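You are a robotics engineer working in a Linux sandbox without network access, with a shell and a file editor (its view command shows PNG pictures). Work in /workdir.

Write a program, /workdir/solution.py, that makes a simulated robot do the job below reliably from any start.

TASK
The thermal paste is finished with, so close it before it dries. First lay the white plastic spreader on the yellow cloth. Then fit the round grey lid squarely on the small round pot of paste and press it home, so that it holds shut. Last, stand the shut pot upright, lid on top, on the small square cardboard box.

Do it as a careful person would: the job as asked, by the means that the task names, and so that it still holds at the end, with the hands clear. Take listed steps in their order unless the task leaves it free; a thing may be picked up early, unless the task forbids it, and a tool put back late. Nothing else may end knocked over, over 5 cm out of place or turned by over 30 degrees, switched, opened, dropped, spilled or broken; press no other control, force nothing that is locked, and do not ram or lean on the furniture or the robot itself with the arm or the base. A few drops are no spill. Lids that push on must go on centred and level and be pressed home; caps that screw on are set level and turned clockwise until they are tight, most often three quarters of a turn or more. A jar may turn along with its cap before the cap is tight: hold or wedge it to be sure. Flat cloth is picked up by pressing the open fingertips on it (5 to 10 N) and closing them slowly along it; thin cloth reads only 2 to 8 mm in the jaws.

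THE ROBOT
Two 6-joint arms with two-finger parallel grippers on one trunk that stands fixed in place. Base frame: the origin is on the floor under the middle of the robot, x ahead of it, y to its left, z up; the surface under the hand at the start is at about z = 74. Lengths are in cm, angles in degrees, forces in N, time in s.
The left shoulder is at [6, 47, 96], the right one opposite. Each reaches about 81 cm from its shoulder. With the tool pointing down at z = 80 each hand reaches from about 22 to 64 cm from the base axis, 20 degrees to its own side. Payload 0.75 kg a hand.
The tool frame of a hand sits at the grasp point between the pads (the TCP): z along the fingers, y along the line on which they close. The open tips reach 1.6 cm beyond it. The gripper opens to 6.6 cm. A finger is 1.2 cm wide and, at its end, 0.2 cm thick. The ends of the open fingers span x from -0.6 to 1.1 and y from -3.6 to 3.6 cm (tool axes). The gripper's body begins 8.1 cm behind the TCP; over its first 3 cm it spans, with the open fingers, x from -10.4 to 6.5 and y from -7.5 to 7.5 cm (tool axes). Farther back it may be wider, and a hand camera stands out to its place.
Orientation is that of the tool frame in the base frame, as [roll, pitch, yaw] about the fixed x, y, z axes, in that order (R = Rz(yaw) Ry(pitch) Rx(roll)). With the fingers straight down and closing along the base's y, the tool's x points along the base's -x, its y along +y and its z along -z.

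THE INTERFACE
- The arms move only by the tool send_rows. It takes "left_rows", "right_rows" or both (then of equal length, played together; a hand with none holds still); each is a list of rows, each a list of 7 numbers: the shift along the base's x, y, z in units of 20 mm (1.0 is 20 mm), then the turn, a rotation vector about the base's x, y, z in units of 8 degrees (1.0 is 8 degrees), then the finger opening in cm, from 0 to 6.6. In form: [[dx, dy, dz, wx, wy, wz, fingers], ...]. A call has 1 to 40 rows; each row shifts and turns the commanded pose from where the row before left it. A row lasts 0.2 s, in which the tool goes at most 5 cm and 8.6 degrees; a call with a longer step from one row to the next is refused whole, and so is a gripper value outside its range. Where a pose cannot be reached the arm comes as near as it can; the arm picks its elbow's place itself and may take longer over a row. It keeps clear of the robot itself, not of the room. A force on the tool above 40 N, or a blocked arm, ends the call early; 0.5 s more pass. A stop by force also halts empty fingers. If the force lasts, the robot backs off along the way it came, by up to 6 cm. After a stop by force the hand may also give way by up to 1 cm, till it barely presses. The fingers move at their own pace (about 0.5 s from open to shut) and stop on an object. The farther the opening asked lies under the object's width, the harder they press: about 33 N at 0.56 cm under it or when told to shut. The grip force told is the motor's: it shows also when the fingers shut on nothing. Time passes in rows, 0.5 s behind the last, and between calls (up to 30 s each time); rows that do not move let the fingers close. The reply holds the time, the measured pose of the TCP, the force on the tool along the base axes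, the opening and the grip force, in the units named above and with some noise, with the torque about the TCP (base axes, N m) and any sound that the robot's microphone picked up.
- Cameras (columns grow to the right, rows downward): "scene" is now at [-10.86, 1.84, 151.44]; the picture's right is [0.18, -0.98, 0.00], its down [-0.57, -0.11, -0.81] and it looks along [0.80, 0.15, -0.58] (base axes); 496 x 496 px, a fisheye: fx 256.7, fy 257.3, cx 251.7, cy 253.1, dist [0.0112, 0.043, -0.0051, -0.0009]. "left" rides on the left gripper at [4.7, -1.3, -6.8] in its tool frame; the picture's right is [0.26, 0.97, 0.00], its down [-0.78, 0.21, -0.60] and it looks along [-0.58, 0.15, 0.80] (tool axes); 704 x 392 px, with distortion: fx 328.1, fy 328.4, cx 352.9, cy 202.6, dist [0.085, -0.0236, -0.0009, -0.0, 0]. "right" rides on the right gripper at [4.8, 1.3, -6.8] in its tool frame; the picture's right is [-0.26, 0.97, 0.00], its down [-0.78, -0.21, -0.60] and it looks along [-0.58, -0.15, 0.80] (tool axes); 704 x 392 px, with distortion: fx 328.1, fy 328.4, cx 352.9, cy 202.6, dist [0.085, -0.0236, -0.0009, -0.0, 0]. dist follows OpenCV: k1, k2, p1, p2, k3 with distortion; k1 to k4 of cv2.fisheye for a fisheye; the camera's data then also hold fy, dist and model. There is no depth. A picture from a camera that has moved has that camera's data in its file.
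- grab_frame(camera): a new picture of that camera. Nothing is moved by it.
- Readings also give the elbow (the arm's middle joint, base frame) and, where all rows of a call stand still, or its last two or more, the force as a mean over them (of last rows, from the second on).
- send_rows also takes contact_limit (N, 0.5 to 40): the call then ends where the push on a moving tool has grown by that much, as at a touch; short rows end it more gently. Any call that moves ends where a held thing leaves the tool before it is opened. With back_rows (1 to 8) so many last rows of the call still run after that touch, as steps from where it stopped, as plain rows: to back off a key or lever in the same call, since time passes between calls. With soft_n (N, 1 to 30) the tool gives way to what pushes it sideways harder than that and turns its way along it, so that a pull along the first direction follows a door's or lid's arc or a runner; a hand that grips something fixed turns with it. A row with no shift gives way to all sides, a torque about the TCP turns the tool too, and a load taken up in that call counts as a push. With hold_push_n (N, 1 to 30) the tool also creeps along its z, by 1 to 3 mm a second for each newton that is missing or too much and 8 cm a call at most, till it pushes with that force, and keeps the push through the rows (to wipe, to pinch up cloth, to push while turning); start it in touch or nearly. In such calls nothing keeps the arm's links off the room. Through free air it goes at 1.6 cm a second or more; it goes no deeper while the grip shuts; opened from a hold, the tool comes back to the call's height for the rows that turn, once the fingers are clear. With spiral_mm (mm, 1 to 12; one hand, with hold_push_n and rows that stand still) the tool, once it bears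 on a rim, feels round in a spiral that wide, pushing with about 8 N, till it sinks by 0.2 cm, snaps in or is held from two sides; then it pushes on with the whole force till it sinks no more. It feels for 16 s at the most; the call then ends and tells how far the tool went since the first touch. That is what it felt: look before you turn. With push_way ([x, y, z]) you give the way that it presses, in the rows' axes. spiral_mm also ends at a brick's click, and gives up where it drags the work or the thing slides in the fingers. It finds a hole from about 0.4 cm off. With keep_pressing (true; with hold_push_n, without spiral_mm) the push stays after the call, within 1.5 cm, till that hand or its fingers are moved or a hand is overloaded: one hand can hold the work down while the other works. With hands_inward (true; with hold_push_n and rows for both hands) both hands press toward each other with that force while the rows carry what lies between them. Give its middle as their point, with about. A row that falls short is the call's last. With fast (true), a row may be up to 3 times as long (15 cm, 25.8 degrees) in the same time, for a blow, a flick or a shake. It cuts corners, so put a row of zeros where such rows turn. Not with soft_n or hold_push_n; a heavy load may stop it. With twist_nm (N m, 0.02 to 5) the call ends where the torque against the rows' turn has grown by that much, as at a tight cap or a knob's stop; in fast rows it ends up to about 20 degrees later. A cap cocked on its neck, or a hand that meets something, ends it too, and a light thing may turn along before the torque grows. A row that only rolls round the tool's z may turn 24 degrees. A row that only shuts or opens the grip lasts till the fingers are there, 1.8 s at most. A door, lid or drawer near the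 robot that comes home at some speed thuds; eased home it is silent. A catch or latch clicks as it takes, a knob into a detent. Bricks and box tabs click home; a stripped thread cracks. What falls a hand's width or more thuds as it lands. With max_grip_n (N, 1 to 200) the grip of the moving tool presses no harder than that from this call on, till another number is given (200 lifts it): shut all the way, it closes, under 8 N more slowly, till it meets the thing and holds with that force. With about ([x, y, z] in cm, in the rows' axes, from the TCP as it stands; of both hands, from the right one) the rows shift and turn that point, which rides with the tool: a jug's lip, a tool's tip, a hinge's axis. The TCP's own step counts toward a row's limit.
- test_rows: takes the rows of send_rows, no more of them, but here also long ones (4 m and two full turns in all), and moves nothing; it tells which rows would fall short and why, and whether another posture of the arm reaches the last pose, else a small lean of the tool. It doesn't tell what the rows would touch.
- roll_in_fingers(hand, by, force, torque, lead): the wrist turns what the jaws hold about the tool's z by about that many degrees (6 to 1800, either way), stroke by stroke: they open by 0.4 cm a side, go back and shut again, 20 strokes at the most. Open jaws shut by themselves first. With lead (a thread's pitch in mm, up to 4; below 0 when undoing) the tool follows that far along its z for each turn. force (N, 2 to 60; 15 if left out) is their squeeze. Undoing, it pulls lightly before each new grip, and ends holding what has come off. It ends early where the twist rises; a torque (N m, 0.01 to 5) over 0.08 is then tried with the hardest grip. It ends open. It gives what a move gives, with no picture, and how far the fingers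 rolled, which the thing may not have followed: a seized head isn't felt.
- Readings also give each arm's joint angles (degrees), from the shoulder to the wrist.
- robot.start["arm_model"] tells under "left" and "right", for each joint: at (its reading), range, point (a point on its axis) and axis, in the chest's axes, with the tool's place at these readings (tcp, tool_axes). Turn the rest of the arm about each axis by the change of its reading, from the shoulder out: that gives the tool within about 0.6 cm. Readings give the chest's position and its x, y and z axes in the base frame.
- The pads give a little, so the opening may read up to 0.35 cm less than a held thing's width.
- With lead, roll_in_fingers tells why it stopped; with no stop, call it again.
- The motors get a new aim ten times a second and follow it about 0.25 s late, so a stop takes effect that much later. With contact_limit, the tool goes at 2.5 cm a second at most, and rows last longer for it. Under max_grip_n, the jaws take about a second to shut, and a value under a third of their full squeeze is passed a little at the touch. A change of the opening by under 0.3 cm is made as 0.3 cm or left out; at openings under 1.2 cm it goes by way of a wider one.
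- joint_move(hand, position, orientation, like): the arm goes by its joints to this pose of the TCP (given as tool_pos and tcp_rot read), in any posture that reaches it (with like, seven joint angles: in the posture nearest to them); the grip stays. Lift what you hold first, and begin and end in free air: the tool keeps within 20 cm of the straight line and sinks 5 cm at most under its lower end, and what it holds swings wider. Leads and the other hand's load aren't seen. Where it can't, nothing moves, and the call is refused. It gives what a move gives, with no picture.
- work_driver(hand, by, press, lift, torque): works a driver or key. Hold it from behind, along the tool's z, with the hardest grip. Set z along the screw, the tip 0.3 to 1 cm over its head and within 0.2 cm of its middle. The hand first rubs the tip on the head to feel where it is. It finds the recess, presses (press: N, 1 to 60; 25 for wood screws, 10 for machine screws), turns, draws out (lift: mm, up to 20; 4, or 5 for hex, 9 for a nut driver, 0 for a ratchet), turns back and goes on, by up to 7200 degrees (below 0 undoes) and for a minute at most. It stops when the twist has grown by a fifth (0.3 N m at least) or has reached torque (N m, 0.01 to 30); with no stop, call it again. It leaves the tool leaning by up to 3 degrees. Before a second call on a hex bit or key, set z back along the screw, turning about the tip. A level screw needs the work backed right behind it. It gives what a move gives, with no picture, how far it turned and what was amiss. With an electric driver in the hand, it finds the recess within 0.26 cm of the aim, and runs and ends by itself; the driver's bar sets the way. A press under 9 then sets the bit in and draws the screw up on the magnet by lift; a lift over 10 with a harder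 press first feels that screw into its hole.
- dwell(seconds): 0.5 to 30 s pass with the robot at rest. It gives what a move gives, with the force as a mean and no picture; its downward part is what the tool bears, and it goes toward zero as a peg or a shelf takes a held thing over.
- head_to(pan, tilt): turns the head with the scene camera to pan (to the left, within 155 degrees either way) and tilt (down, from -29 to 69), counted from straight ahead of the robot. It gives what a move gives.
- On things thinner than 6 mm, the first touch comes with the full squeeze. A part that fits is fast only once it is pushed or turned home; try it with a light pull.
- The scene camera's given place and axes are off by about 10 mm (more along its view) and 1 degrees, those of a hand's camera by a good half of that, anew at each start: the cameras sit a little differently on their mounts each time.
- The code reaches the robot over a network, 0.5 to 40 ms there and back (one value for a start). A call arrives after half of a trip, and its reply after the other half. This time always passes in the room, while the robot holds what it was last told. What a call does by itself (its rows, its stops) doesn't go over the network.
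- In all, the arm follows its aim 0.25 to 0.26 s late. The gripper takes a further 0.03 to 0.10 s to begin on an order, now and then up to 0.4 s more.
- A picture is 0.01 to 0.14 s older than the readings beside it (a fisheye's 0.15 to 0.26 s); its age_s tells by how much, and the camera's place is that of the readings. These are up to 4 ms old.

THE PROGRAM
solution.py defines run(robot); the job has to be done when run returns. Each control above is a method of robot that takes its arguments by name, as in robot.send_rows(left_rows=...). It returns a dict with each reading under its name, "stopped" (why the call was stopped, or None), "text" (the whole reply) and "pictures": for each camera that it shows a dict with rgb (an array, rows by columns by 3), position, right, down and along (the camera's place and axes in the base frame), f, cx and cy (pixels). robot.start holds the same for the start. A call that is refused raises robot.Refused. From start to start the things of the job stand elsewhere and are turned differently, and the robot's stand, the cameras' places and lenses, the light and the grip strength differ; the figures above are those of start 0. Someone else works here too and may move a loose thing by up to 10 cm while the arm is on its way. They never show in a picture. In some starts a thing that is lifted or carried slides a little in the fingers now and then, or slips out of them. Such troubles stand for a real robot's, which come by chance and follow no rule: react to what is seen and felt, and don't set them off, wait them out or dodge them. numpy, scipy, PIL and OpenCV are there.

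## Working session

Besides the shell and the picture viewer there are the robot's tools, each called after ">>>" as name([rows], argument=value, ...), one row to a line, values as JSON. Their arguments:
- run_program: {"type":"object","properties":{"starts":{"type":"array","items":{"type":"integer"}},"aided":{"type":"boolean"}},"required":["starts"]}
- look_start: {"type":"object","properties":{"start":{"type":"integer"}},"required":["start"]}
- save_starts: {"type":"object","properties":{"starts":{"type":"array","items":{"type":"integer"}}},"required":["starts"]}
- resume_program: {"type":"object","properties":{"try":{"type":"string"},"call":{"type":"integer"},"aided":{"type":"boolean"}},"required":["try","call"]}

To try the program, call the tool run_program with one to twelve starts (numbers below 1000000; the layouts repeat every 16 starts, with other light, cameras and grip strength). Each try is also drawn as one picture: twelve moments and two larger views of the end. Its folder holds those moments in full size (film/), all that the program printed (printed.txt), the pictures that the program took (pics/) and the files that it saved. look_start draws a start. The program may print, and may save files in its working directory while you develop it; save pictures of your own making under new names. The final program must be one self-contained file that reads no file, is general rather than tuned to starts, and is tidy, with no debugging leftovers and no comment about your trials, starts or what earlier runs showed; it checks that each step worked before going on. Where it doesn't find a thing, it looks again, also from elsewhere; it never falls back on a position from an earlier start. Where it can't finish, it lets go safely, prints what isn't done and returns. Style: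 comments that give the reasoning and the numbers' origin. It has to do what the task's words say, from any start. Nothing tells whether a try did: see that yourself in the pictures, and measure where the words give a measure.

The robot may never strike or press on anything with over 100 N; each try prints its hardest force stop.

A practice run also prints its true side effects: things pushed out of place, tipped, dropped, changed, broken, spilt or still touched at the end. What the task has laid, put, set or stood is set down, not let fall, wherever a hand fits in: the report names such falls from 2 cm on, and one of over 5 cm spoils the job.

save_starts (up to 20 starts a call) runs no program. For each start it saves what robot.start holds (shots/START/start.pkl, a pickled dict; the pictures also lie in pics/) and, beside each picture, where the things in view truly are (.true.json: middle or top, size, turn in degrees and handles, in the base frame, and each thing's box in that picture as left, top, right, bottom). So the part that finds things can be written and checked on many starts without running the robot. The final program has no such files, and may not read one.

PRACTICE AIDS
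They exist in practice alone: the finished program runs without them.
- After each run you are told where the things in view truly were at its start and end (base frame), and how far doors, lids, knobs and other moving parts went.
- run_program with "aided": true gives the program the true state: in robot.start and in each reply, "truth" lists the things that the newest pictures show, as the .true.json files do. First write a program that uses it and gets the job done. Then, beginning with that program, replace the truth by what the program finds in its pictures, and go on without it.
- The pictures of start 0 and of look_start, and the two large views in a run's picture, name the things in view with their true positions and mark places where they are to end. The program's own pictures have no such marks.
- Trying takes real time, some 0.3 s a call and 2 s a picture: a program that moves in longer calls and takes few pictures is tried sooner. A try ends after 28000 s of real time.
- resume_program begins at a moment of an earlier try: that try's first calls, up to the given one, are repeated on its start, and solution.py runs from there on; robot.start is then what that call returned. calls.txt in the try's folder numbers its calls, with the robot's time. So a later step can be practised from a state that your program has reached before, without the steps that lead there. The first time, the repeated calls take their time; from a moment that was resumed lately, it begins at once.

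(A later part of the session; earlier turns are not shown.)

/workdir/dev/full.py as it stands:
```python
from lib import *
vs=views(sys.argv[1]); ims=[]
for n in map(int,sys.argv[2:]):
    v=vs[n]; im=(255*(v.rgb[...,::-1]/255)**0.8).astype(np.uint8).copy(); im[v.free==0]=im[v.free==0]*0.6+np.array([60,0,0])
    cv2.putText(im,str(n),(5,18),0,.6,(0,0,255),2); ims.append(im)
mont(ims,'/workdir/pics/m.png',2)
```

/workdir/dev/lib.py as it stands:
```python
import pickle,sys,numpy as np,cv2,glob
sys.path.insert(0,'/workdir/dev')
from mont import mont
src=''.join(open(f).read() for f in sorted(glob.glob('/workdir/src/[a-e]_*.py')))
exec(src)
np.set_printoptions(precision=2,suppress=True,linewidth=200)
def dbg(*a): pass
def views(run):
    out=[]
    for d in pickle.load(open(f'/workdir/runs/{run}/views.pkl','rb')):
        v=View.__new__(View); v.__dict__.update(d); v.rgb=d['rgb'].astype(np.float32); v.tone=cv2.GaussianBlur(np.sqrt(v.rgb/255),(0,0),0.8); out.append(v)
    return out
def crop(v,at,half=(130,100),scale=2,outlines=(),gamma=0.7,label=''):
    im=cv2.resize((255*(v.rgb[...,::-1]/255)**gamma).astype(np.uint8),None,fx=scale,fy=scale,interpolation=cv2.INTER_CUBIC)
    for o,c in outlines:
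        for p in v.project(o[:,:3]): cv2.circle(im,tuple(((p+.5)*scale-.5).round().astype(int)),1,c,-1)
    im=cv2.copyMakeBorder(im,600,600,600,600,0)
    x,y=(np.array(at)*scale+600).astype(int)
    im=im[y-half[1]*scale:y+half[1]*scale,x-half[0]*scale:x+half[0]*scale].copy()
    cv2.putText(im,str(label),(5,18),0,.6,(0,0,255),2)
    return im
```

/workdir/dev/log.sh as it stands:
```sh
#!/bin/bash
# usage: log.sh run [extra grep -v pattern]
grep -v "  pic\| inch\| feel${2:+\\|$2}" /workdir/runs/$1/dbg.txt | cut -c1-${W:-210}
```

>>> run_program(starts=[1,4,7,8,11,12], aided=true)

```text
start 1: the program ran to its end; ended at 156 s after 137 calls; force stops 0; side effects: none; picture: runs/015_start1/film.png
truly, at the start (base frame, cm): paste spreader middle [35.1, -2.5, 74.2], turned 14.0 degrees; yellow lint-free cloth middle [35.5, 8.7, 74.1], its own corners [[27.3, 0.4, 74.1], [42.7, 0.5, 74.1], [43.2, 16.0, 74.1], [27.8, 15.9, 74.1]], 100% lying open; pot of thermal paste middle [38.5, -13.6, 74.9], turned -173.0 degrees; boxed cooler middle [64.1, -23.0, 78.5], turned 166.0 degrees; lid of the paste pot middle [41.0, -24.0, 74.3], turned 0.0 degrees; yellow-tagged hard disk middle [53.8, 12.5, 75.3], turned 90.0 degrees; white-tagged hard disk middle [53.8, 24.5, 75.3], turned 90.0 degrees; bottle of cleaning alcohol trigger middle [65.9, 33.0, 92.0], turned to -0.0 degrees (shut 0.0, open 20.0); usb stick middle [61.0, -8.0, 74.4], turned 0.0 degrees; network card middle [52.2, -44.9, 75.1], turned 0.0 degrees
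truly, at the end (base frame, cm): paste spreader middle [35.5, 9.2, 74.4], turned 64.0 degrees; yellow lint-free cloth middle [35.2, 8.8, 74.1], its own corners [[27.1, 0.5, 74.1], [42.5, 0.7, 74.1], [42.8, 16.1, 74.1], [27.5, 15.9, 74.1]], 100% lying open; pot of thermal paste middle [62.8, -23.2, 83.9], turned 162.0 degrees; boxed cooler middle [64.1, -23.0, 78.5], turned 166.0 degrees; lid of the paste pot middle [62.8, -23.2, 84.8], turned -10.0 degrees; usb stick middle [61.0, -8.0, 74.4], turned 0.0 degrees; dusting brush middle [66.0, -46.7, 74.6], turned 90.0 degrees; network card middle [52.2, -44.9, 75.1], turned 0.0 degrees; test monitor middle [88.8, -14.5, 93.2], turned 0.0 degrees; green antistatic mat top [61.0, -48.0, 74.2], turned 0.0 degrees; video lead middle [84.8, -41.9, 75.2]; blue video plug middle [83.5, -44.0, 74.9], turned 95.0 degrees; bottle of cleaning alcohol trigger middle [65.9, 33.0, 92.0], turned to -0.0 degrees (shut 0.0, open 20.0); yellow-tagged hard disk middle [53.8, 12.5, 75.3], turned 90.0 degrees; eight gigabyte memory module middle [50.0, -60.0, 74.4], turned 0.0 degrees; white-tagged hard disk middle [53.8, 24.5, 75.3], turned 90.0 degrees
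truly, parts that move: bottle of cleaning alcohol trigger turns from 0 (shut) to 20 (open) degrees: -0 at the start, -0 to -0 on the way, -0 at the end; monitor power button slides from 0 (shut) to 2 (open) mm: -0 at the start, -0 to -0 on the way, -0 at the end; dock erase button slides from 0 (shut) to 2 (open) mm: -0 at the start, -0 to -0 on the way, -0 at the end
Done.

start 4: the program ran to its end; ended at 231 s after 211 calls; force stops 1, the hardest at 40 N; side effects: none; picture: runs/015_start4/film.png
truly, at the start (base frame, cm): paste spreader middle [28.0, -18.4, 74.2], turned -137.0 degrees; yellow lint-free cloth middle [30.5, 3.7, 74.1], its own corners [[22.3, -4.6, 74.1], [37.7, -4.5, 74.1], [38.2, 11.0, 74.1], [22.8, 10.9, 74.1]], 100% lying open; pot of thermal paste middle [35.9, -20.5, 74.9], turned 50.0 degrees; boxed cooler middle [50.0, -28.6, 78.5], turned -29.0 degrees; lid of the paste pot middle [36.0, -29.0, 74.3], turned 0.0 degrees; network card middle [47.2, -49.9, 75.1], turned 0.0 degrees; yellow-tagged hard disk middle [48.8, 7.5, 75.3], turned 90.0 degrees; usb stick middle [56.0, -13.0, 74.4], turned 0.0 degrees; white-tagged hard disk middle [48.8, 19.5, 75.3], turned 90.0 degrees; dusting brush middle [61.0, -51.7, 74.6], turned 90.0 degrees; bottle of cleaning alcohol trigger middle [60.9, 28.0, 92.0], turned to -0.0 degrees (shut 0.0, open 20.0)
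truly, at the end (base frame, cm): paste spreader middle [29.8, 4.1, 74.4], turned -117.0 degrees; yellow lint-free cloth middle [30.8, 5.3, 74.1], its own corners [[23.0, -3.3, 74.1], [38.4, -2.5, 74.1], [38.2, 12.9, 74.1], [22.8, 12.1, 74.1]], 100% lying open; pot of thermal paste middle [50.1, -28.3, 83.9], turned 31.0 degrees; boxed cooler middle [50.0, -28.6, 78.5], turned -29.0 degrees; lid of the paste pot middle [50.1, -28.3, 84.8], turned -7.0 degrees; usb stick middle [56.0, -13.0, 74.4], turned 0.0 degrees; network card middle [47.2, -49.9, 75.1], turned 0.0 degrees; dusting brush middle [61.0, -51.7, 74.6], turned 90.0 degrees; bottle of cleaning alcohol trigger middle [60.9, 28.0, 92.0], turned to -0.0 degrees (shut 0.0, open 20.0); monitor power button middle [82.2, -38.0, 85.4], slid to -0.0 (shut 0.0, open 0.2); test monitor middle [83.8, -19.5, 93.2], turned 0.0 degrees; case screw middle [44.0, 51.9, 74.8], turned 0.0 degrees; case screw middle [44.0, 54.2, 74.8], turned 51.0 degrees; case screw middle [46.0, 52.1, 74.8], turned 17.0 degrees; screw dish middle [46.0, 53.0, 74.9], turned 0.0 degrees; case screw middle [46.0, 54.0, 74.8], turned 68.0 degrees
truly, parts that move: bottle of cleaning alcohol trigger turns from 0 (shut) to 20 (open) degrees: -0 at the start, -0 to -0 on the way, -0 at the end; monitor power button slides from 0 (shut) to 2 (open) mm: -0 at the start, -0 to -0 on the way, -0 at the end
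Trying again, since the spreader is not where it was.
Trying again, since the spreader is not where it was.
Trying again, since the spreader lies partly off the cloth.
Trying again, since stopped in row 2 (right hand): the force on the tool passed its limit at 40 N (the readings are from after the stop); the commanded pose is now the measured one.
Done.

start 7: the program ran to its end; ended at 390 s after 347 calls; force stops 0; side effects: none; picture: runs/015_start7/film.png
truly, at the start (base frame, cm): paste spreader middle [31.7, -11.0, 74.2], turned -26.0 degrees; yellow lint-free cloth middle [30.5, 3.7, 74.1], its own corners [[22.3, -4.6, 74.1], [37.7, -4.5, 74.1], [38.2, 11.0, 74.1], [22.8, 10.9, 74.1]], 100% lying open; pot of thermal paste middle [33.2, -21.4, 74.9], turned -148.0 degrees; boxed cooler middle [53.9, -29.0, 78.5], turned 172.0 degrees; lid of the paste pot middle [36.0, -29.0, 74.3], turned 0.0 degrees; usb stick middle [56.0, -13.0, 74.4], turned 0.0 degrees; network card middle [47.2, -49.9, 75.1], turned 0.0 degrees; yellow-tagged hard disk middle [48.8, 7.5, 75.3], turned 90.0 degrees; white-tagged hard disk middle [48.8, 19.5, 75.3], turned 90.0 degrees; dusting brush middle [61.0, -51.7, 74.6], turned 90.0 degrees; bottle of cleaning alcohol trigger middle [60.9, 28.0, 92.0], turned to -0.0 degrees (shut 0.0, open 20.0); test monitor middle [83.8, -19.5, 93.2], turned 0.0 degrees
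truly, at the end (base frame, cm): paste spreader middle [29.6, 5.5, 74.4], turned 68.0 degrees; yellow lint-free cloth middle [30.3, 3.7, 74.1], its own corners [[22.1, -4.5, 74.1], [37.5, -4.3, 74.1], [38.0, 11.1, 74.1], [22.6, 10.9, 74.1]], 100% lying open; pot of thermal paste middle [53.9, -28.7, 83.9], turned -162.0 degrees; boxed cooler middle [53.9, -29.0, 78.5], turned 172.0 degrees; lid of the paste pot middle [53.9, -28.7, 84.8], turned -37.0 degrees; usb stick middle [56.0, -13.0, 74.4], turned 0.0 degrees; dusting brush middle [61.0, -51.7, 74.6], turned 90.0 degrees; network card middle [47.2, -49.9, 75.1], turned 0.0 degrees; test monitor middle [83.8, -19.5, 93.2], turned 0.0 degrees; green antistatic mat top [56.0, -53.0, 74.2], turned 0.0 degrees; video lead middle [79.8, -46.9, 75.2]; blue video plug middle [78.5, -49.0, 74.9], turned 95.0 degrees; bottle of cleaning alcohol trigger middle [60.9, 28.0, 92.0], turned to -0.0 degrees (shut 0.0, open 20.0); case screw middle [44.0, 51.9, 74.8], turned 0.0 degrees; case screw middle [44.0, 54.2, 74.8], turned 51.0 degrees; case screw middle [46.0, 52.1, 74.8], turned 17.0 degrees
truly, parts that move: bottle of cleaning alcohol trigger turns from 0 (shut) to 20 (open) degrees: -0 at the start, -0 to -0 on the way, -0 at the end; monitor power button slides from 0 (shut) to 2 (open) mm: -0 at the start, -0 to -0 on the way, -0 at the end
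Trying again, since the spreader is not where it was.
Trying again, since the pot does not stand squarely on the box.
Trying again, since the pot does not stand squarely on the box.
Trying again, since the pot does not stand squarely on the box.
Trying again, since the pot does not stand squarely on the box.
Trying again, since the pot does not stand squarely on the box.
Trying again, since the pot does not stand squarely on the box.
Not done: the pot is not on the box.

start 8: the program ran to its end; ended at 183 s after 171 calls; force stops 0; side effects: none; picture: runs/015_start8/film.png
truly, at the start (base frame, cm): paste spreader middle [37.8, -10.0, 74.2], turned 50.0 degrees; yellow lint-free cloth middle [35.5, 3.7, 74.1], its own corners [[27.3, -4.6, 74.1], [42.7, -4.5, 74.1], [43.2, 11.0, 74.1], [27.8, 10.9, 74.1]], 100% lying open; pot of thermal paste middle [38.3, -17.5, 74.9], turned 67.0 degrees; boxed cooler middle [65.2, -26.4, 78.5], turned 106.0 degrees; lid of the paste pot middle [41.0, -29.0, 74.3], turned 0.0 degrees; network card middle [52.2, -49.9, 75.1], turned 0.0 degrees; usb stick middle [61.0, -13.0, 74.4], turned 0.0 degrees; dusting brush middle [66.0, -51.7, 74.6], turned 90.0 degrees; yellow-tagged hard disk middle [53.8, 7.5, 75.3], turned 90.0 degrees; white-tagged hard disk middle [53.8, 19.5, 75.3], turned 90.0 degrees; eight gigabyte memory module middle [50.0, -65.0, 74.4], turned 0.0 degrees
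truly, at the end (base frame, cm): paste spreader middle [35.3, 4.9, 74.4], turned 62.0 degrees; yellow lint-free cloth middle [35.4, 3.7, 74.1], its own corners [[27.2, -4.6, 74.1], [42.6, -4.4, 74.1], [43.0, 11.1, 74.1], [27.6, 10.9, 74.1]], 100% lying open; pot of thermal paste middle [63.6, -25.1, 83.9], turned 42.0 degrees; boxed cooler middle [65.2, -26.4, 78.5], turned 106.0 degrees; lid of the paste pot middle [63.6, -25.1, 84.8], turned 10.0 degrees; usb stick middle [61.0, -13.0, 74.4], turned 0.0 degrees; test monitor middle [88.8, -19.5, 93.2], turned 0.0 degrees; dusting brush middle [66.0, -51.7, 74.6], turned 90.0 degrees; network card middle [52.2, -49.9, 75.1], turned 0.0 degrees; video lead middle [84.8, -46.9, 75.2]; blue video plug middle [83.5, -49.0, 74.9], turned 95.0 degrees; green antistatic mat top [61.0, -53.0, 74.2], turned 0.0 degrees; yellow-tagged hard disk middle [53.8, 7.5, 75.3], turned 90.0 degrees; screw dish middle [51.0, 53.0, 74.9], turned 0.0 degrees; bottle of cleaning alcohol trigger middle [65.9, 28.0, 92.0], turned to -0.0 degrees (shut 0.0, open 20.0); white-tagged hard disk middle [53.8, 19.5, 75.3], turned 90.0 degrees
truly, parts that move: bottle of cleaning alcohol trigger turns from 0 (shut) to 20 (open) degrees: -0 at the start, -0 to -0 on the way, -0 at the end; monitor power button slides from 0 (shut) to 2 (open) mm: -0 at the start, -0 to -0 on the way, -0 at the end; dock erase button slides from 0 (shut) to 2 (open) mm: -0 at the start, -0 to -0 on the way, -0 at the end
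Trying again, since the lid came off the pot.
Done.

start 11: the program ran to its end; ended at 359 s after 265 calls; force stops 0; side effects: cloth was pushed out of place; picture: runs/015_start11/film.png
truly, at the start (base frame, cm): paste spreader middle [33.6, -6.6, 74.2], turned 8.0 degrees; yellow lint-free cloth middle [35.5, 8.7, 74.1], its own corners [[27.3, 0.4, 74.1], [42.7, 0.5, 74.1], [43.2, 16.0, 74.1], [27.8, 15.9, 74.1]], 100% lying open; pot of thermal paste middle [32.3, -17.7, 74.9], turned 174.0 degrees; boxed cooler middle [60.9, -20.3, 78.5], turned 18.0 degrees; lid of the paste pot middle [41.0, -24.0, 74.3], turned 0.0 degrees; yellow-tagged hard disk middle [53.8, 12.5, 75.3], turned 90.0 degrees; network card middle [52.2, -44.9, 75.1], turned 0.0 degrees; white-tagged hard disk middle [53.8, 24.5, 75.3], turned 90.0 degrees; bottle of cleaning alcohol trigger middle [65.9, 33.0, 92.0], turned to -0.0 degrees (shut 0.0, open 20.0); dusting brush middle [66.0, -46.7, 74.6], turned 90.0 degrees
truly, at the end (base frame, cm): paste spreader middle [33.3, 10.9, 74.2], turned 65.0 degrees; yellow lint-free cloth middle [33.9, -50.7, 75.1], its own corners [[27.6, -45.5, 74.3], [30.5, -59.0, 74.1], [43.0, -50.5, 74.1], [36.6, -47.7, 74.7]], 63% lying open; pot of thermal paste middle [32.3, -17.7, 74.9], turned 174.0 degrees; boxed cooler middle [60.9, -20.3, 78.5], turned 18.0 degrees; yellow-tagged hard disk middle [53.8, 12.5, 75.3], turned 90.0 degrees; white-tagged hard disk middle [53.8, 24.5, 75.3], turned 90.0 degrees; usb stick middle [61.0, -8.0, 74.4], turned 0.0 degrees; lid of the paste pot middle [41.0, -24.0, 74.3], turned 0.0 degrees; bottle of cleaning alcohol trigger middle [65.9, 33.0, 92.0], turned to -0.0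 degrees (shut 0.0, open 20.0); case screw middle [49.0, 56.9, 74.8], turned 0.0 degrees; case screw middle [49.0, 59.2, 74.8], turned 51.0 degrees; bottle of cleaning alcohol middle [69.0, 33.0, 85.2], turned 0.0 degrees; case screw middle [51.0, 57.1, 74.8], turned 17.0 degrees; screw dish middle [51.0, 58.0, 74.9], turned 0.0 degrees; case screw middle [51.0, 59.0, 74.8], turned 68.0 degrees; case screw middle [53.0, 59.2, 74.8], turned 85.0 degrees
truly, parts that move: bottle of cleaning alcohol trigger turns from 0 (shut) to 20 (open) degrees: -0 at the start, -0 to -0 on the way, -0 at the end; dock erase button slides from 0 (shut) to 2 (open) mm: -0 at the start, -0 to -0 on the way, -0 at the end
Trying again, since the spreader lies partly off the cloth.
Trying again, since the fingers missed the spreader.
Trying again, since the fingers missed the spreader.
Trying again, since the cloth was not found.
Trying again, since the cloth was not found.
Trying again, since the cloth was not found.
Trying again, since the cloth was not found.
Trying again, since the cloth was not found.
Not done: the spreader is not on the cloth; the pot is not shut; the pot is not on the box.

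start 12: the program ran to its end; ended at 234 s after 173 calls; force stops 0; side effects: none; picture: runs/015_start12/film.png
truly, at the start (base frame, cm): paste spreader middle [35.3, -8.9, 74.2], turned 136.0 degrees; yellow lint-free cloth middle [35.5, 3.7, 74.1], its own corners [[27.3, -4.6, 74.1], [42.7, -4.5, 74.1], [43.2, 11.0, 74.1], [27.8, 10.9, 74.1]], 100% lying open; pot of thermal paste middle [33.4, -27.5, 74.9], turned -41.0 degrees; boxed cooler middle [60.1, -29.3, 78.5], turned 125.0 degrees; lid of the paste pot middle [41.0, -29.0, 74.3], turned 0.0 degrees; yellow-tagged hard disk middle [53.8, 7.5, 75.3], turned 90.0 degrees; usb stick middle [61.0, -13.0, 74.4], turned 0.0 degrees; white-tagged hard disk middle [53.8, 19.5, 75.3], turned 90.0 degrees; network card middle [52.2, -49.9, 75.1], turned 0.0 degrees
truly, at the end (base frame, cm): paste spreader middle [35.3, -8.9, 74.2], turned 136.0 degrees; yellow lint-free cloth middle [35.5, 3.7, 74.1], its own corners [[27.3, -4.6, 74.1], [42.7, -4.5, 74.1], [43.2, 11.0, 74.1], [27.8, 10.9, 74.1]], 100% lying open; pot of thermal paste middle [33.4, -27.5, 74.9], turned -41.0 degrees; boxed cooler middle [60.1, -29.3, 78.5], turned 125.0 degrees; network card middle [52.2, -49.9, 75.1], turned 0.0 degrees; dusting brush middle [66.0, -51.7, 74.6], turned 90.0 degrees; lid of the paste pot middle [41.0, -29.0, 74.3], turned 0.0 degrees; monitor power button middle [87.2, -38.0, 85.4], slid to -0.0 (shut 0.0, open 0.2); green antistatic mat top [61.0, -53.0, 74.2], turned 0.0 degrees; usb stick middle [61.0, -13.0, 74.4], turned 0.0 degrees; blue video plug middle [83.5, -49.0, 74.9], turned 95.0 degrees; eight gigabyte memory module middle [50.0, -65.0, 74.4], turned 0.0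 degrees; video lead middle [84.8, -46.9, 75.2]; test monitor middle [88.8, -19.5, 93.2], turned 0.0 degrees; thumbscrew middle [62.5, -71.5, 75.1], turned 0.0 degrees; case screw middle [49.0, 51.9, 74.8], turned 0.0 degrees
truly, parts that move: bottle of cleaning alcohol trigger turns from 0 (shut) to 20 (open) degrees: -0 at the start, -0 to -0 on the way, -0 at the end; monitor power button slides from 0 (shut) to 2 (open) mm: -0 at the start, -0 to -0 on the way, -0 at the end
Trying again, since the cloth was not found.
Trying again, since the cloth was not found.
Trying again, since the cloth was not found.
Trying again, since the cloth was not found.
Trying again, since the cloth was not found.
Trying again, since the cloth was not found.
Not done: the spreader is not on the cloth; the pot is not shut; the pot is not on the box.
```

```bash
cd /workdir && dev/log.sh 015_start12 | head -8; echo; dev/log.sh 015_start11 | head -60; cd dev; python3 full.py 015_start12 0 1 2 3
```

```text
    0 == prepare
   13   no ('cloth',) at [35.82  3.68 74.  ] Tcloth[35.5, 3.7, 74.1]
   15   no ('cloth',) at [35.82  3.68 74.  ] Tcloth[35.5, 3.7, 74.1]
   26   no ('cloth',) at [35.83  3.72 74.  ] Tcloth[35.5, 3.7, 74.1]
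   29   no ('cloth',) at [ 35. -30.  74.] Tcloth[35.5, 3.7, 74.1]
   31   no ('cloth',) at [ 35. -14.  74.] Tcloth[35.5, 3.7, 74.1]
   33   no ('cloth',) at [35.  2. 74.] Tcloth[35.5, 3.7, 74.1]
   35   no ('cloth',) at [50. -5. 74.] Tcloth[35.5, 3.7, 74.1]

    0 == prepare
   12   no ('cloth',) at [35.98 10.67 74.  ] Tcloth[35.5, 8.7, 74.1]
   14   saw cloth [36.17 10.5  74.  ] yaw 0 slant 0.0 s 0.47 tilt [0. 0. 0.] Tcloth[35.5, 8.7, 74.1]
   14 choose [34.06  6.58 79.03] [  8.16 -13.49  61.95] () room 10.00
   24 calib [ 0.17  0.01 -0.35 -0.12  0.21 -0.24] 1.00
   30   saw box [ 61.35 -19.88  83.31] yaw 14 slant 0.0 s 0.82 tilt [0. 0. 0.] Tbox[60.9, -20.3, 78.5]0
   30 == take_spreader
   34   saw spreader [33.66 -5.95 74.2 ] yaw 4 slant 0.0 s 0.92 tilt [0. 0. 0.] Tspreader[33.6, -6.6, 74.2]0
   34 choose [33.07 -5.99 75.5 ] [  0.69 -19.99   3.93] ((0, 20, -0.6),) room 10.00
   37   saw spreader [33.32 -6.15 74.31] yaw 5 slant 0.0 s 1.00 tilt [0. 0. 0.] Tspreader[33.6, -6.6, 74.2]0
   39   saw spreader [33.56 -6.37 74.12] yaw 5 slant 0.0 s 0.80 tilt [0. 0. 0.] Tspreader[33.6, -6.6, 74.2]0
   47  gripped spreader 0.66 [33.25 -6.35 75.88] Tspreader[33.6, -6.5, 74.3]0
   48 == lay_spreader
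   52   check failed cloth Tcloth[35.5, 8.7, 74.1]
   54   saw cloth [33.57 12.32 74.  ] yaw 42 slant 0.0 s 0.49 tilt [0. 0. 0.] Tcloth[35.5, 8.7, 74.1]
   54 choose [32.73 10.51 75.8 ] [ 11.35 -17.79  64.38] () room 10.00
   68   saw spreader [33.21 10.54 74.5 ] yaw 65 slant 0.0 s 0.85 tilt [0. 0. 0.] Tspreader[33.0, 9.8, 74.4]0
   68 around 0.11 18 Tcloth[35.1, 8.9, 74.1]
   68 TROUBLE the spreader lies partly off the cloth
   73 == take_spreader
   75   saw spreader [33.2  10.54 74.32] yaw 65 slant 0.0 s 0.87 tilt [0. 0. 0.] Tspreader[33.0, 9.8, 74.4]0
   75 choose [32.95  9.99 75.62] [ 11.3  -17.81  64.1 ] ((0, 20, -0.6),) room 10.00
   77   saw spreader [33.05 10.59 74.24] yaw 65 slant 0.0 s 0.85 tilt [0. 0. 0.] Tspreader[33.0, 9.8, 74.4]0
   78   saw spreader [33.14 10.45 74.26] yaw 65 slant 0.0 s 0.65 tilt [0. 0. 0.] Tspreader[33.0, 9.8, 74.4]0
   88  gripped spreader 0.00 [33.09 10.29 76.75] Tspreader[33.1, 9.9, 74.4]0
   88 TROUBLE the fingers missed the spreader
   95 == take_spreader
   96   saw spreader [33.24 10.67 74.35] yaw 64 slant 0.0 s 0.86 tilt [0. 0. 0.] Tspreader[33.1, 9.9, 74.4]0
   96 choose [32.98 10.13 75.65] [ 11.21 -17.85  63.56] ((0, 20, -0.6),) room 10.00
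   98   saw spreader [33.07 10.63 74.36] yaw 64 slant 0.0 s 0.83 tilt [0. 0. 0.] Tspreader[33.1, 9.9, 74.4]0
  100   saw spreader [33.19 10.56 74.34] yaw 64 slant 0.0 s 0.68 tilt [0. 0. 0.] Tspreader[33.1, 9.9, 74.4]0
  110  gripped spreader 0.00 [33.36 10.8  76.62] Tspreader[33.2, 10.3, 74.4]0
  110 TROUBLE the fingers missed the spreader
  117 == take_spreader
  118   saw spreader [33.38 11.01 74.34] yaw 62 slant 0.0 s 0.86 tilt [0. 0. 0.] Tspreader[33.2, 10.3, 74.4]0
  118 choose [33.1  10.48 75.64] [ 16.34 -26.94  60.98] ((0, 30, -0.6),) room 10.00
  121   saw spreader [33.32 11.   74.36] yaw 63 slant 0.0 s 0.81 tilt [0. 0. 0.] Tspreader[33.2, 10.3, 74.4]0
  122   saw spreader [33.57 11.08 74.23] yaw 62 slant 0.0 s 0.73 tilt [0. 0. 0.] Tspreader[33.2, 10.3, 74.4]0
  132  gripped spreader 0.66 [33.2  11.06 76.45] Tspreader[33.2, 10.9, 74.4]0
  133 == lay_spreader
  136 MOVED yellow lint-free cloth [35.4, 10.3, 75.0] [33.2, 8.1, 75.7] None tcp [30.58  6.18 82.21]
  136   check failed cloth Tcloth[33.2, 8.1, 75.7]
  138 MOVED yellow lint-free cloth [33.2, 8.1, 75.7] [26.9, 13.3, 80.3] None tcp [25.45 11.47 89.42]
  138   no ('cloth',) at [33.57 12.32 74.  ] Tcloth[26.9, 13.3, 80.3]
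  140 MOVED yellow lint-free cloth [26.9, 13.3, 80.3] [26.4, 9.0, 85.6] None tcp [25.07  6.49 94.68]
  140   no ('cloth',) at [33.57 12.32 74.  ] Tcloth[26.4, 9.0, 85.6]
  146 MOVED yellow lint-free cloth [26.4, 9.0, 85.6] [33.9, -50.7, 75.1] None tcp [ 30.47 -50.13 105.12]
  152   no ('cloth',) at [ 34.2 -51.8  74. ] Tcloth[33.9, -50.7, 75.1]
  155   no ('cloth',) at [ 35. -30.  74.] Tcloth[33.9, -50.7, 75.1]
  157   no ('cloth',) at [ 35. -14.  74.] Tcloth[33.9, -50.7, 75.1]
  159   no ('cloth',) at [35.  2. 74.] Tcloth[33.9, -50.7, 75.1]
  162   no ('cloth',) at [50. -5. 74.] Tcloth[33.9, -50.7, 75.1]
  164   no ('cloth',) at [ 52. -22.  74.] Tcloth[33.9, -50.7, 75.1]
  166   no ('cloth',) at [ 52. -38.  74.] Tcloth[33.9, -50.7, 75.1]
  169   no ('cloth',) at [ 66. -22.  74.] Tcloth[33.9, -50.7, 75.1]
  172   no ('cloth',) at [ 66. -38.  74.] Tcloth[33.9, -50.7, 75.1]
  172 TROUBLE the cloth was not found
  173 == lay_spreader
  178   check failed cloth Tcloth[33.9, -50.7, 75.1]
  180   no ('cloth',) at [33.57 12.32 74.  ] Tcloth[33.9, -50.7, 75.1]
```

View /workdir/pics/m.png

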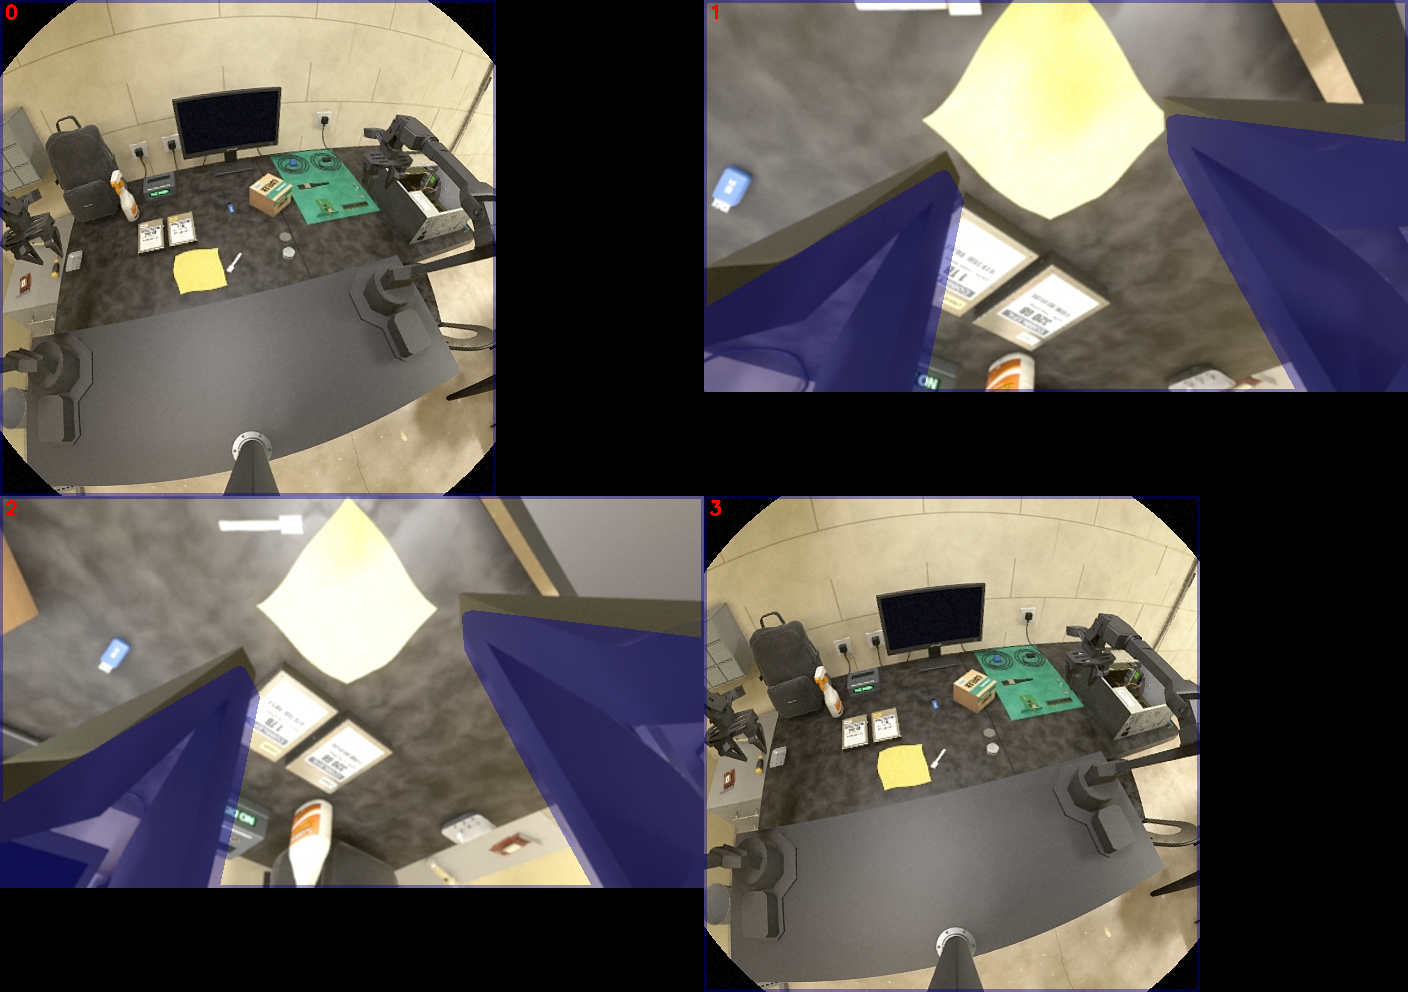

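```bash
cd /workdir && grep -n "pic\|feel" runs/015_start11/dbg.txt | head -42 | cut -c1-90 | paste - - ; dev/log.sh 015_start4 | head -48; cd dev; python3 full.py 015_start11 1 2 7 8 9 12
```

```text
2:    6   pic 0	3:   12   pic 1
5:   14   pic 2	9:   30   pic 3
12:   34   pic 4	15:   37   pic 5
17:   39   pic 6	19:   42    feel [-0.05 -0.11  0.06] z 75.79 8.50
20:   43    feel [0.04 0.04 0.25] z 75.79 10.30	21:   44    feel [0.09 0.06 0.44] z 75.79 11.30
24:   52   pic 7	26:   54   pic 8
29:   59    feel [ 0.01 -0.18 -0.03] z 76.08 7.80	30:   60    feel [ 0.04 -0.14  0.16] z 76.05 8.50
31:   61    feel [0.3  0.03 0.35] z 76.05 8.70	32:   68   pic 9
37:   75   pic 10	40:   77   pic 11
42:   78   pic 12	44:   82    feel [0.06 0.09 0.2 ] z 76.07 5.60
45:   83    feel [0.11 0.13 0.38] z 76.06 6.40	46:   84    feel [0.16 0.23 0.56] z 76.05 7.50
50:   96   pic 13	53:   98   pic 14
55:  100   pic 15	57:  103    feel [0.01 0.16 0.12] z 76.07 5.60
58:  104    feel [0.11 0.23 0.25] z 76.01 7.60	59:  105    feel [0.09 0.25 0.45] z 76.02 10.00
60:  106    feel [0.15 0.38 0.64] z 76.02 10.10	64:  118   pic 16
67:  121   pic 17	69:  122   pic 18
71:  126    feel [-0.2   0.16  0.29] z 76.13 8.40	72:  127    feel [-0.09  0.29  0.52] z 76.17 8.30
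73:  128    feel [-0.    0.4   0.67] z 76.13 8.70	77:  136   pic 19
80:  138   pic 20	83:  140   pic 21
86:  146   pic 22	87:  152   pic 23
89:  155   pic 24	91:  157   pic 25
    0 == prepare
   12   saw cloth [30.17  4.75 74.  ] yaw 0 slant 0.0 s 0.72 tilt [0. 0. 0.] Tcloth[30.5, 3.7, 74.1]
   12 choose [28.24  0.74 79.03] [  8.5  -13.35  64.58] () room 10.00
   22 calib [ 0.08  0.68 -0.7  -0.33  0.46  0.05] 1.00
   28   saw box [ 50.13 -27.17  83.01] yaw 64 slant 0.0 s 0.78 tilt [0. 0. 0.] Tbox[50.0, -28.6, 78.5]0
   28 == take_spreader
   32   saw spreader [ 27.87 -17.7   74.23] yaw 225 slant 0.0 s 0.95 tilt [0. 0. 0.] Tspreader[28.0, -18.4, 74.2]0
   32 choose [ 28.3  -17.28  75.53] [ 3.9  -9.49 44.57] ((180, 10, -0.6),) room 7.98
   34 MOVED paste spreader [28.0, -18.4, 74.2] [28.7, -12.5, 74.2] 0 tcp [ 28.08 -17.24  80.26]
   34   saw spreader [ 28.85 -12.34  74.36] yaw 226 slant 0.0 s 0.96 tilt [0. 0. 0.] Tspreader[28.7, -12.5, 74.2]0
   34   check failed spreader Tspreader[28.7, -12.5, 74.2]0
   34 TROUBLE the spreader is not where it was
   40 == take_spreader
   41   saw spreader [ 28.53 -11.91  74.18] yaw 226 slant 0.0 s 0.96 tilt [0. 0. 0.] Tspreader[28.7, -12.5, 74.2]0
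   41 choose [ 28.94 -11.48  75.48] [ 4.04 -9.45 46.16] ((180, 10, -0.6),) room 10.00
   44   saw spreader [ 30.42 -10.67  74.51] yaw 46 slant 0.0 s 0.64 tilt [0. 0. 0.] Tspreader[28.7, -12.5, 74.2]0
   44   check failed spreader Tspreader[28.7, -12.5, 74.2]0
   44 TROUBLE the spreader is not where it was
   49 == take_spreader
   50   saw spreader [ 28.63 -11.93  74.31] yaw 226 slant 0.0 s 0.99 tilt [0. 0. 0.] Tspreader[28.7, -12.5, 74.2]0
   50 choose [ 29.05 -11.5   75.61] [ 4.04 -9.45 46.23] ((180, 10, -0.6),) room 10.00
   53   saw spreader [ 28.89 -12.3   74.56] yaw 226 slant 0.0 s 0.94 tilt [0. 0. 0.] Tspreader[28.7, -12.5, 74.2]0
   54   saw spreader [ 28.88 -12.43  74.63] yaw 226 slant 0.0 s 0.89 tilt [0. 0. 0.] Tspreader[28.7, -12.5, 74.2]0
   67  gripped spreader 0.67 [ 29.22 -12.04  75.7 ] Tspreader[28.7, -12.5, 74.3]0
   68 == lay_spreader
   71   saw cloth [30.08  4.42 74.  ] yaw 0 slant 0.0 s 0.31 tilt [0. 0. 0.] Tcloth[30.5, 3.7, 74.1]
   71 choose [30.08  4.42 75.8 ] [ 5.66 -8.91 64.73] () room 10.00
   85   saw spreader [29.62  4.67 74.15] yaw 245 slant 0.0 s 0.95 tilt [0. 0. 0.] Tspreader[29.8, 3.8, 74.4]0
   85 around 0.67 18 Tcloth[30.7, 4.2, 74.1]
   85 TROUBLE the spreader lies partly off the cloth
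   89 == take_spreader
   91   saw spreader [29.62  4.56 73.76] yaw 245 slant 0.0 s 0.92 tilt [0. 0. 0.] Tspreader[29.8, 3.8, 74.4]0
   91 choose [29.88  5.1  75.06] [ 5.65 -8.91 64.6 ] ((180, 10, -0.6),) room 10.00
   93   saw spreader [30.35  4.81 73.61] yaw 245 slant 0.0 s 0.84 tilt [0. 0. 0.] Tspreader[29.8, 3.8, 74.4]0
   94   saw spreader [30.53  4.74 73.62] yaw 245 slant 0.0 s 0.76 tilt [0. 0. 0.] Tspreader[29.8, 3.8, 74.4]0
  104  gripped spreader 0.67 [30.49  5.49 75.83] Tspreader[29.8, 4.1, 74.4]0
  106 == lay_spreader
  108   saw cloth [30.25  5.25 74.  ] yaw 0 slant 0.0 s 0.31 tilt [0. 0. 0.] Tcloth[30.7, 4.5, 74.1]
  108 choose [30.25  5.25 75.8 ] [ 5.68 -8.9  64.93] () room 10.00
  122   saw spreader [29.65  4.93 73.9 ] yaw 245 slant 0.0 s 0.95 tilt [0. 0. 0.] Tspreader[29.8, 4.1, 74.4]0
  122 around 1.00 18 Tcloth[30.8, 5.3, 74.1]
  122 == tend_pot
  126   saw pot [ 35.84 -20.22  75.94] yaw 0 slant 0.0 s 0.89 tilt [-2.15  0.2   0.  ] Tpot[35.9, -20.5, 74.9]0
  127   saw pot [ 36.12 -20.28  76.  ] yaw 0 slant 0.0 s 0.91 tilt [-1.48  0.54  0.01] Tpot[35.9, -20.5, 74.9]0
  129   saw lid [ 36.03 -28.72  74.75] yaw 0 slant 0.0 s 1.00 tilt [-1.68  0.9   0.01] Tlid[36.0, -29.0, 74.3]0
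  129 choose [ 35.74 -28.9   75.7 ] [  4.1  -14.62  31.15] (15,) room 1.91
  132   saw lid [ 36.42 -29.07  74.91] yaw 0 slant 0.0 s 0.99 tilt [-0.16  1.37  0.03] Tlid[36.0, -29.0, 74.3]0
  133   saw lid [ 36.42 -29.12  74.92] yaw 0 slant 0.0 s 0.98 tilt [-0.25  1.18  0.03] Tlid[36.0, -29.0, 74.3]0
```

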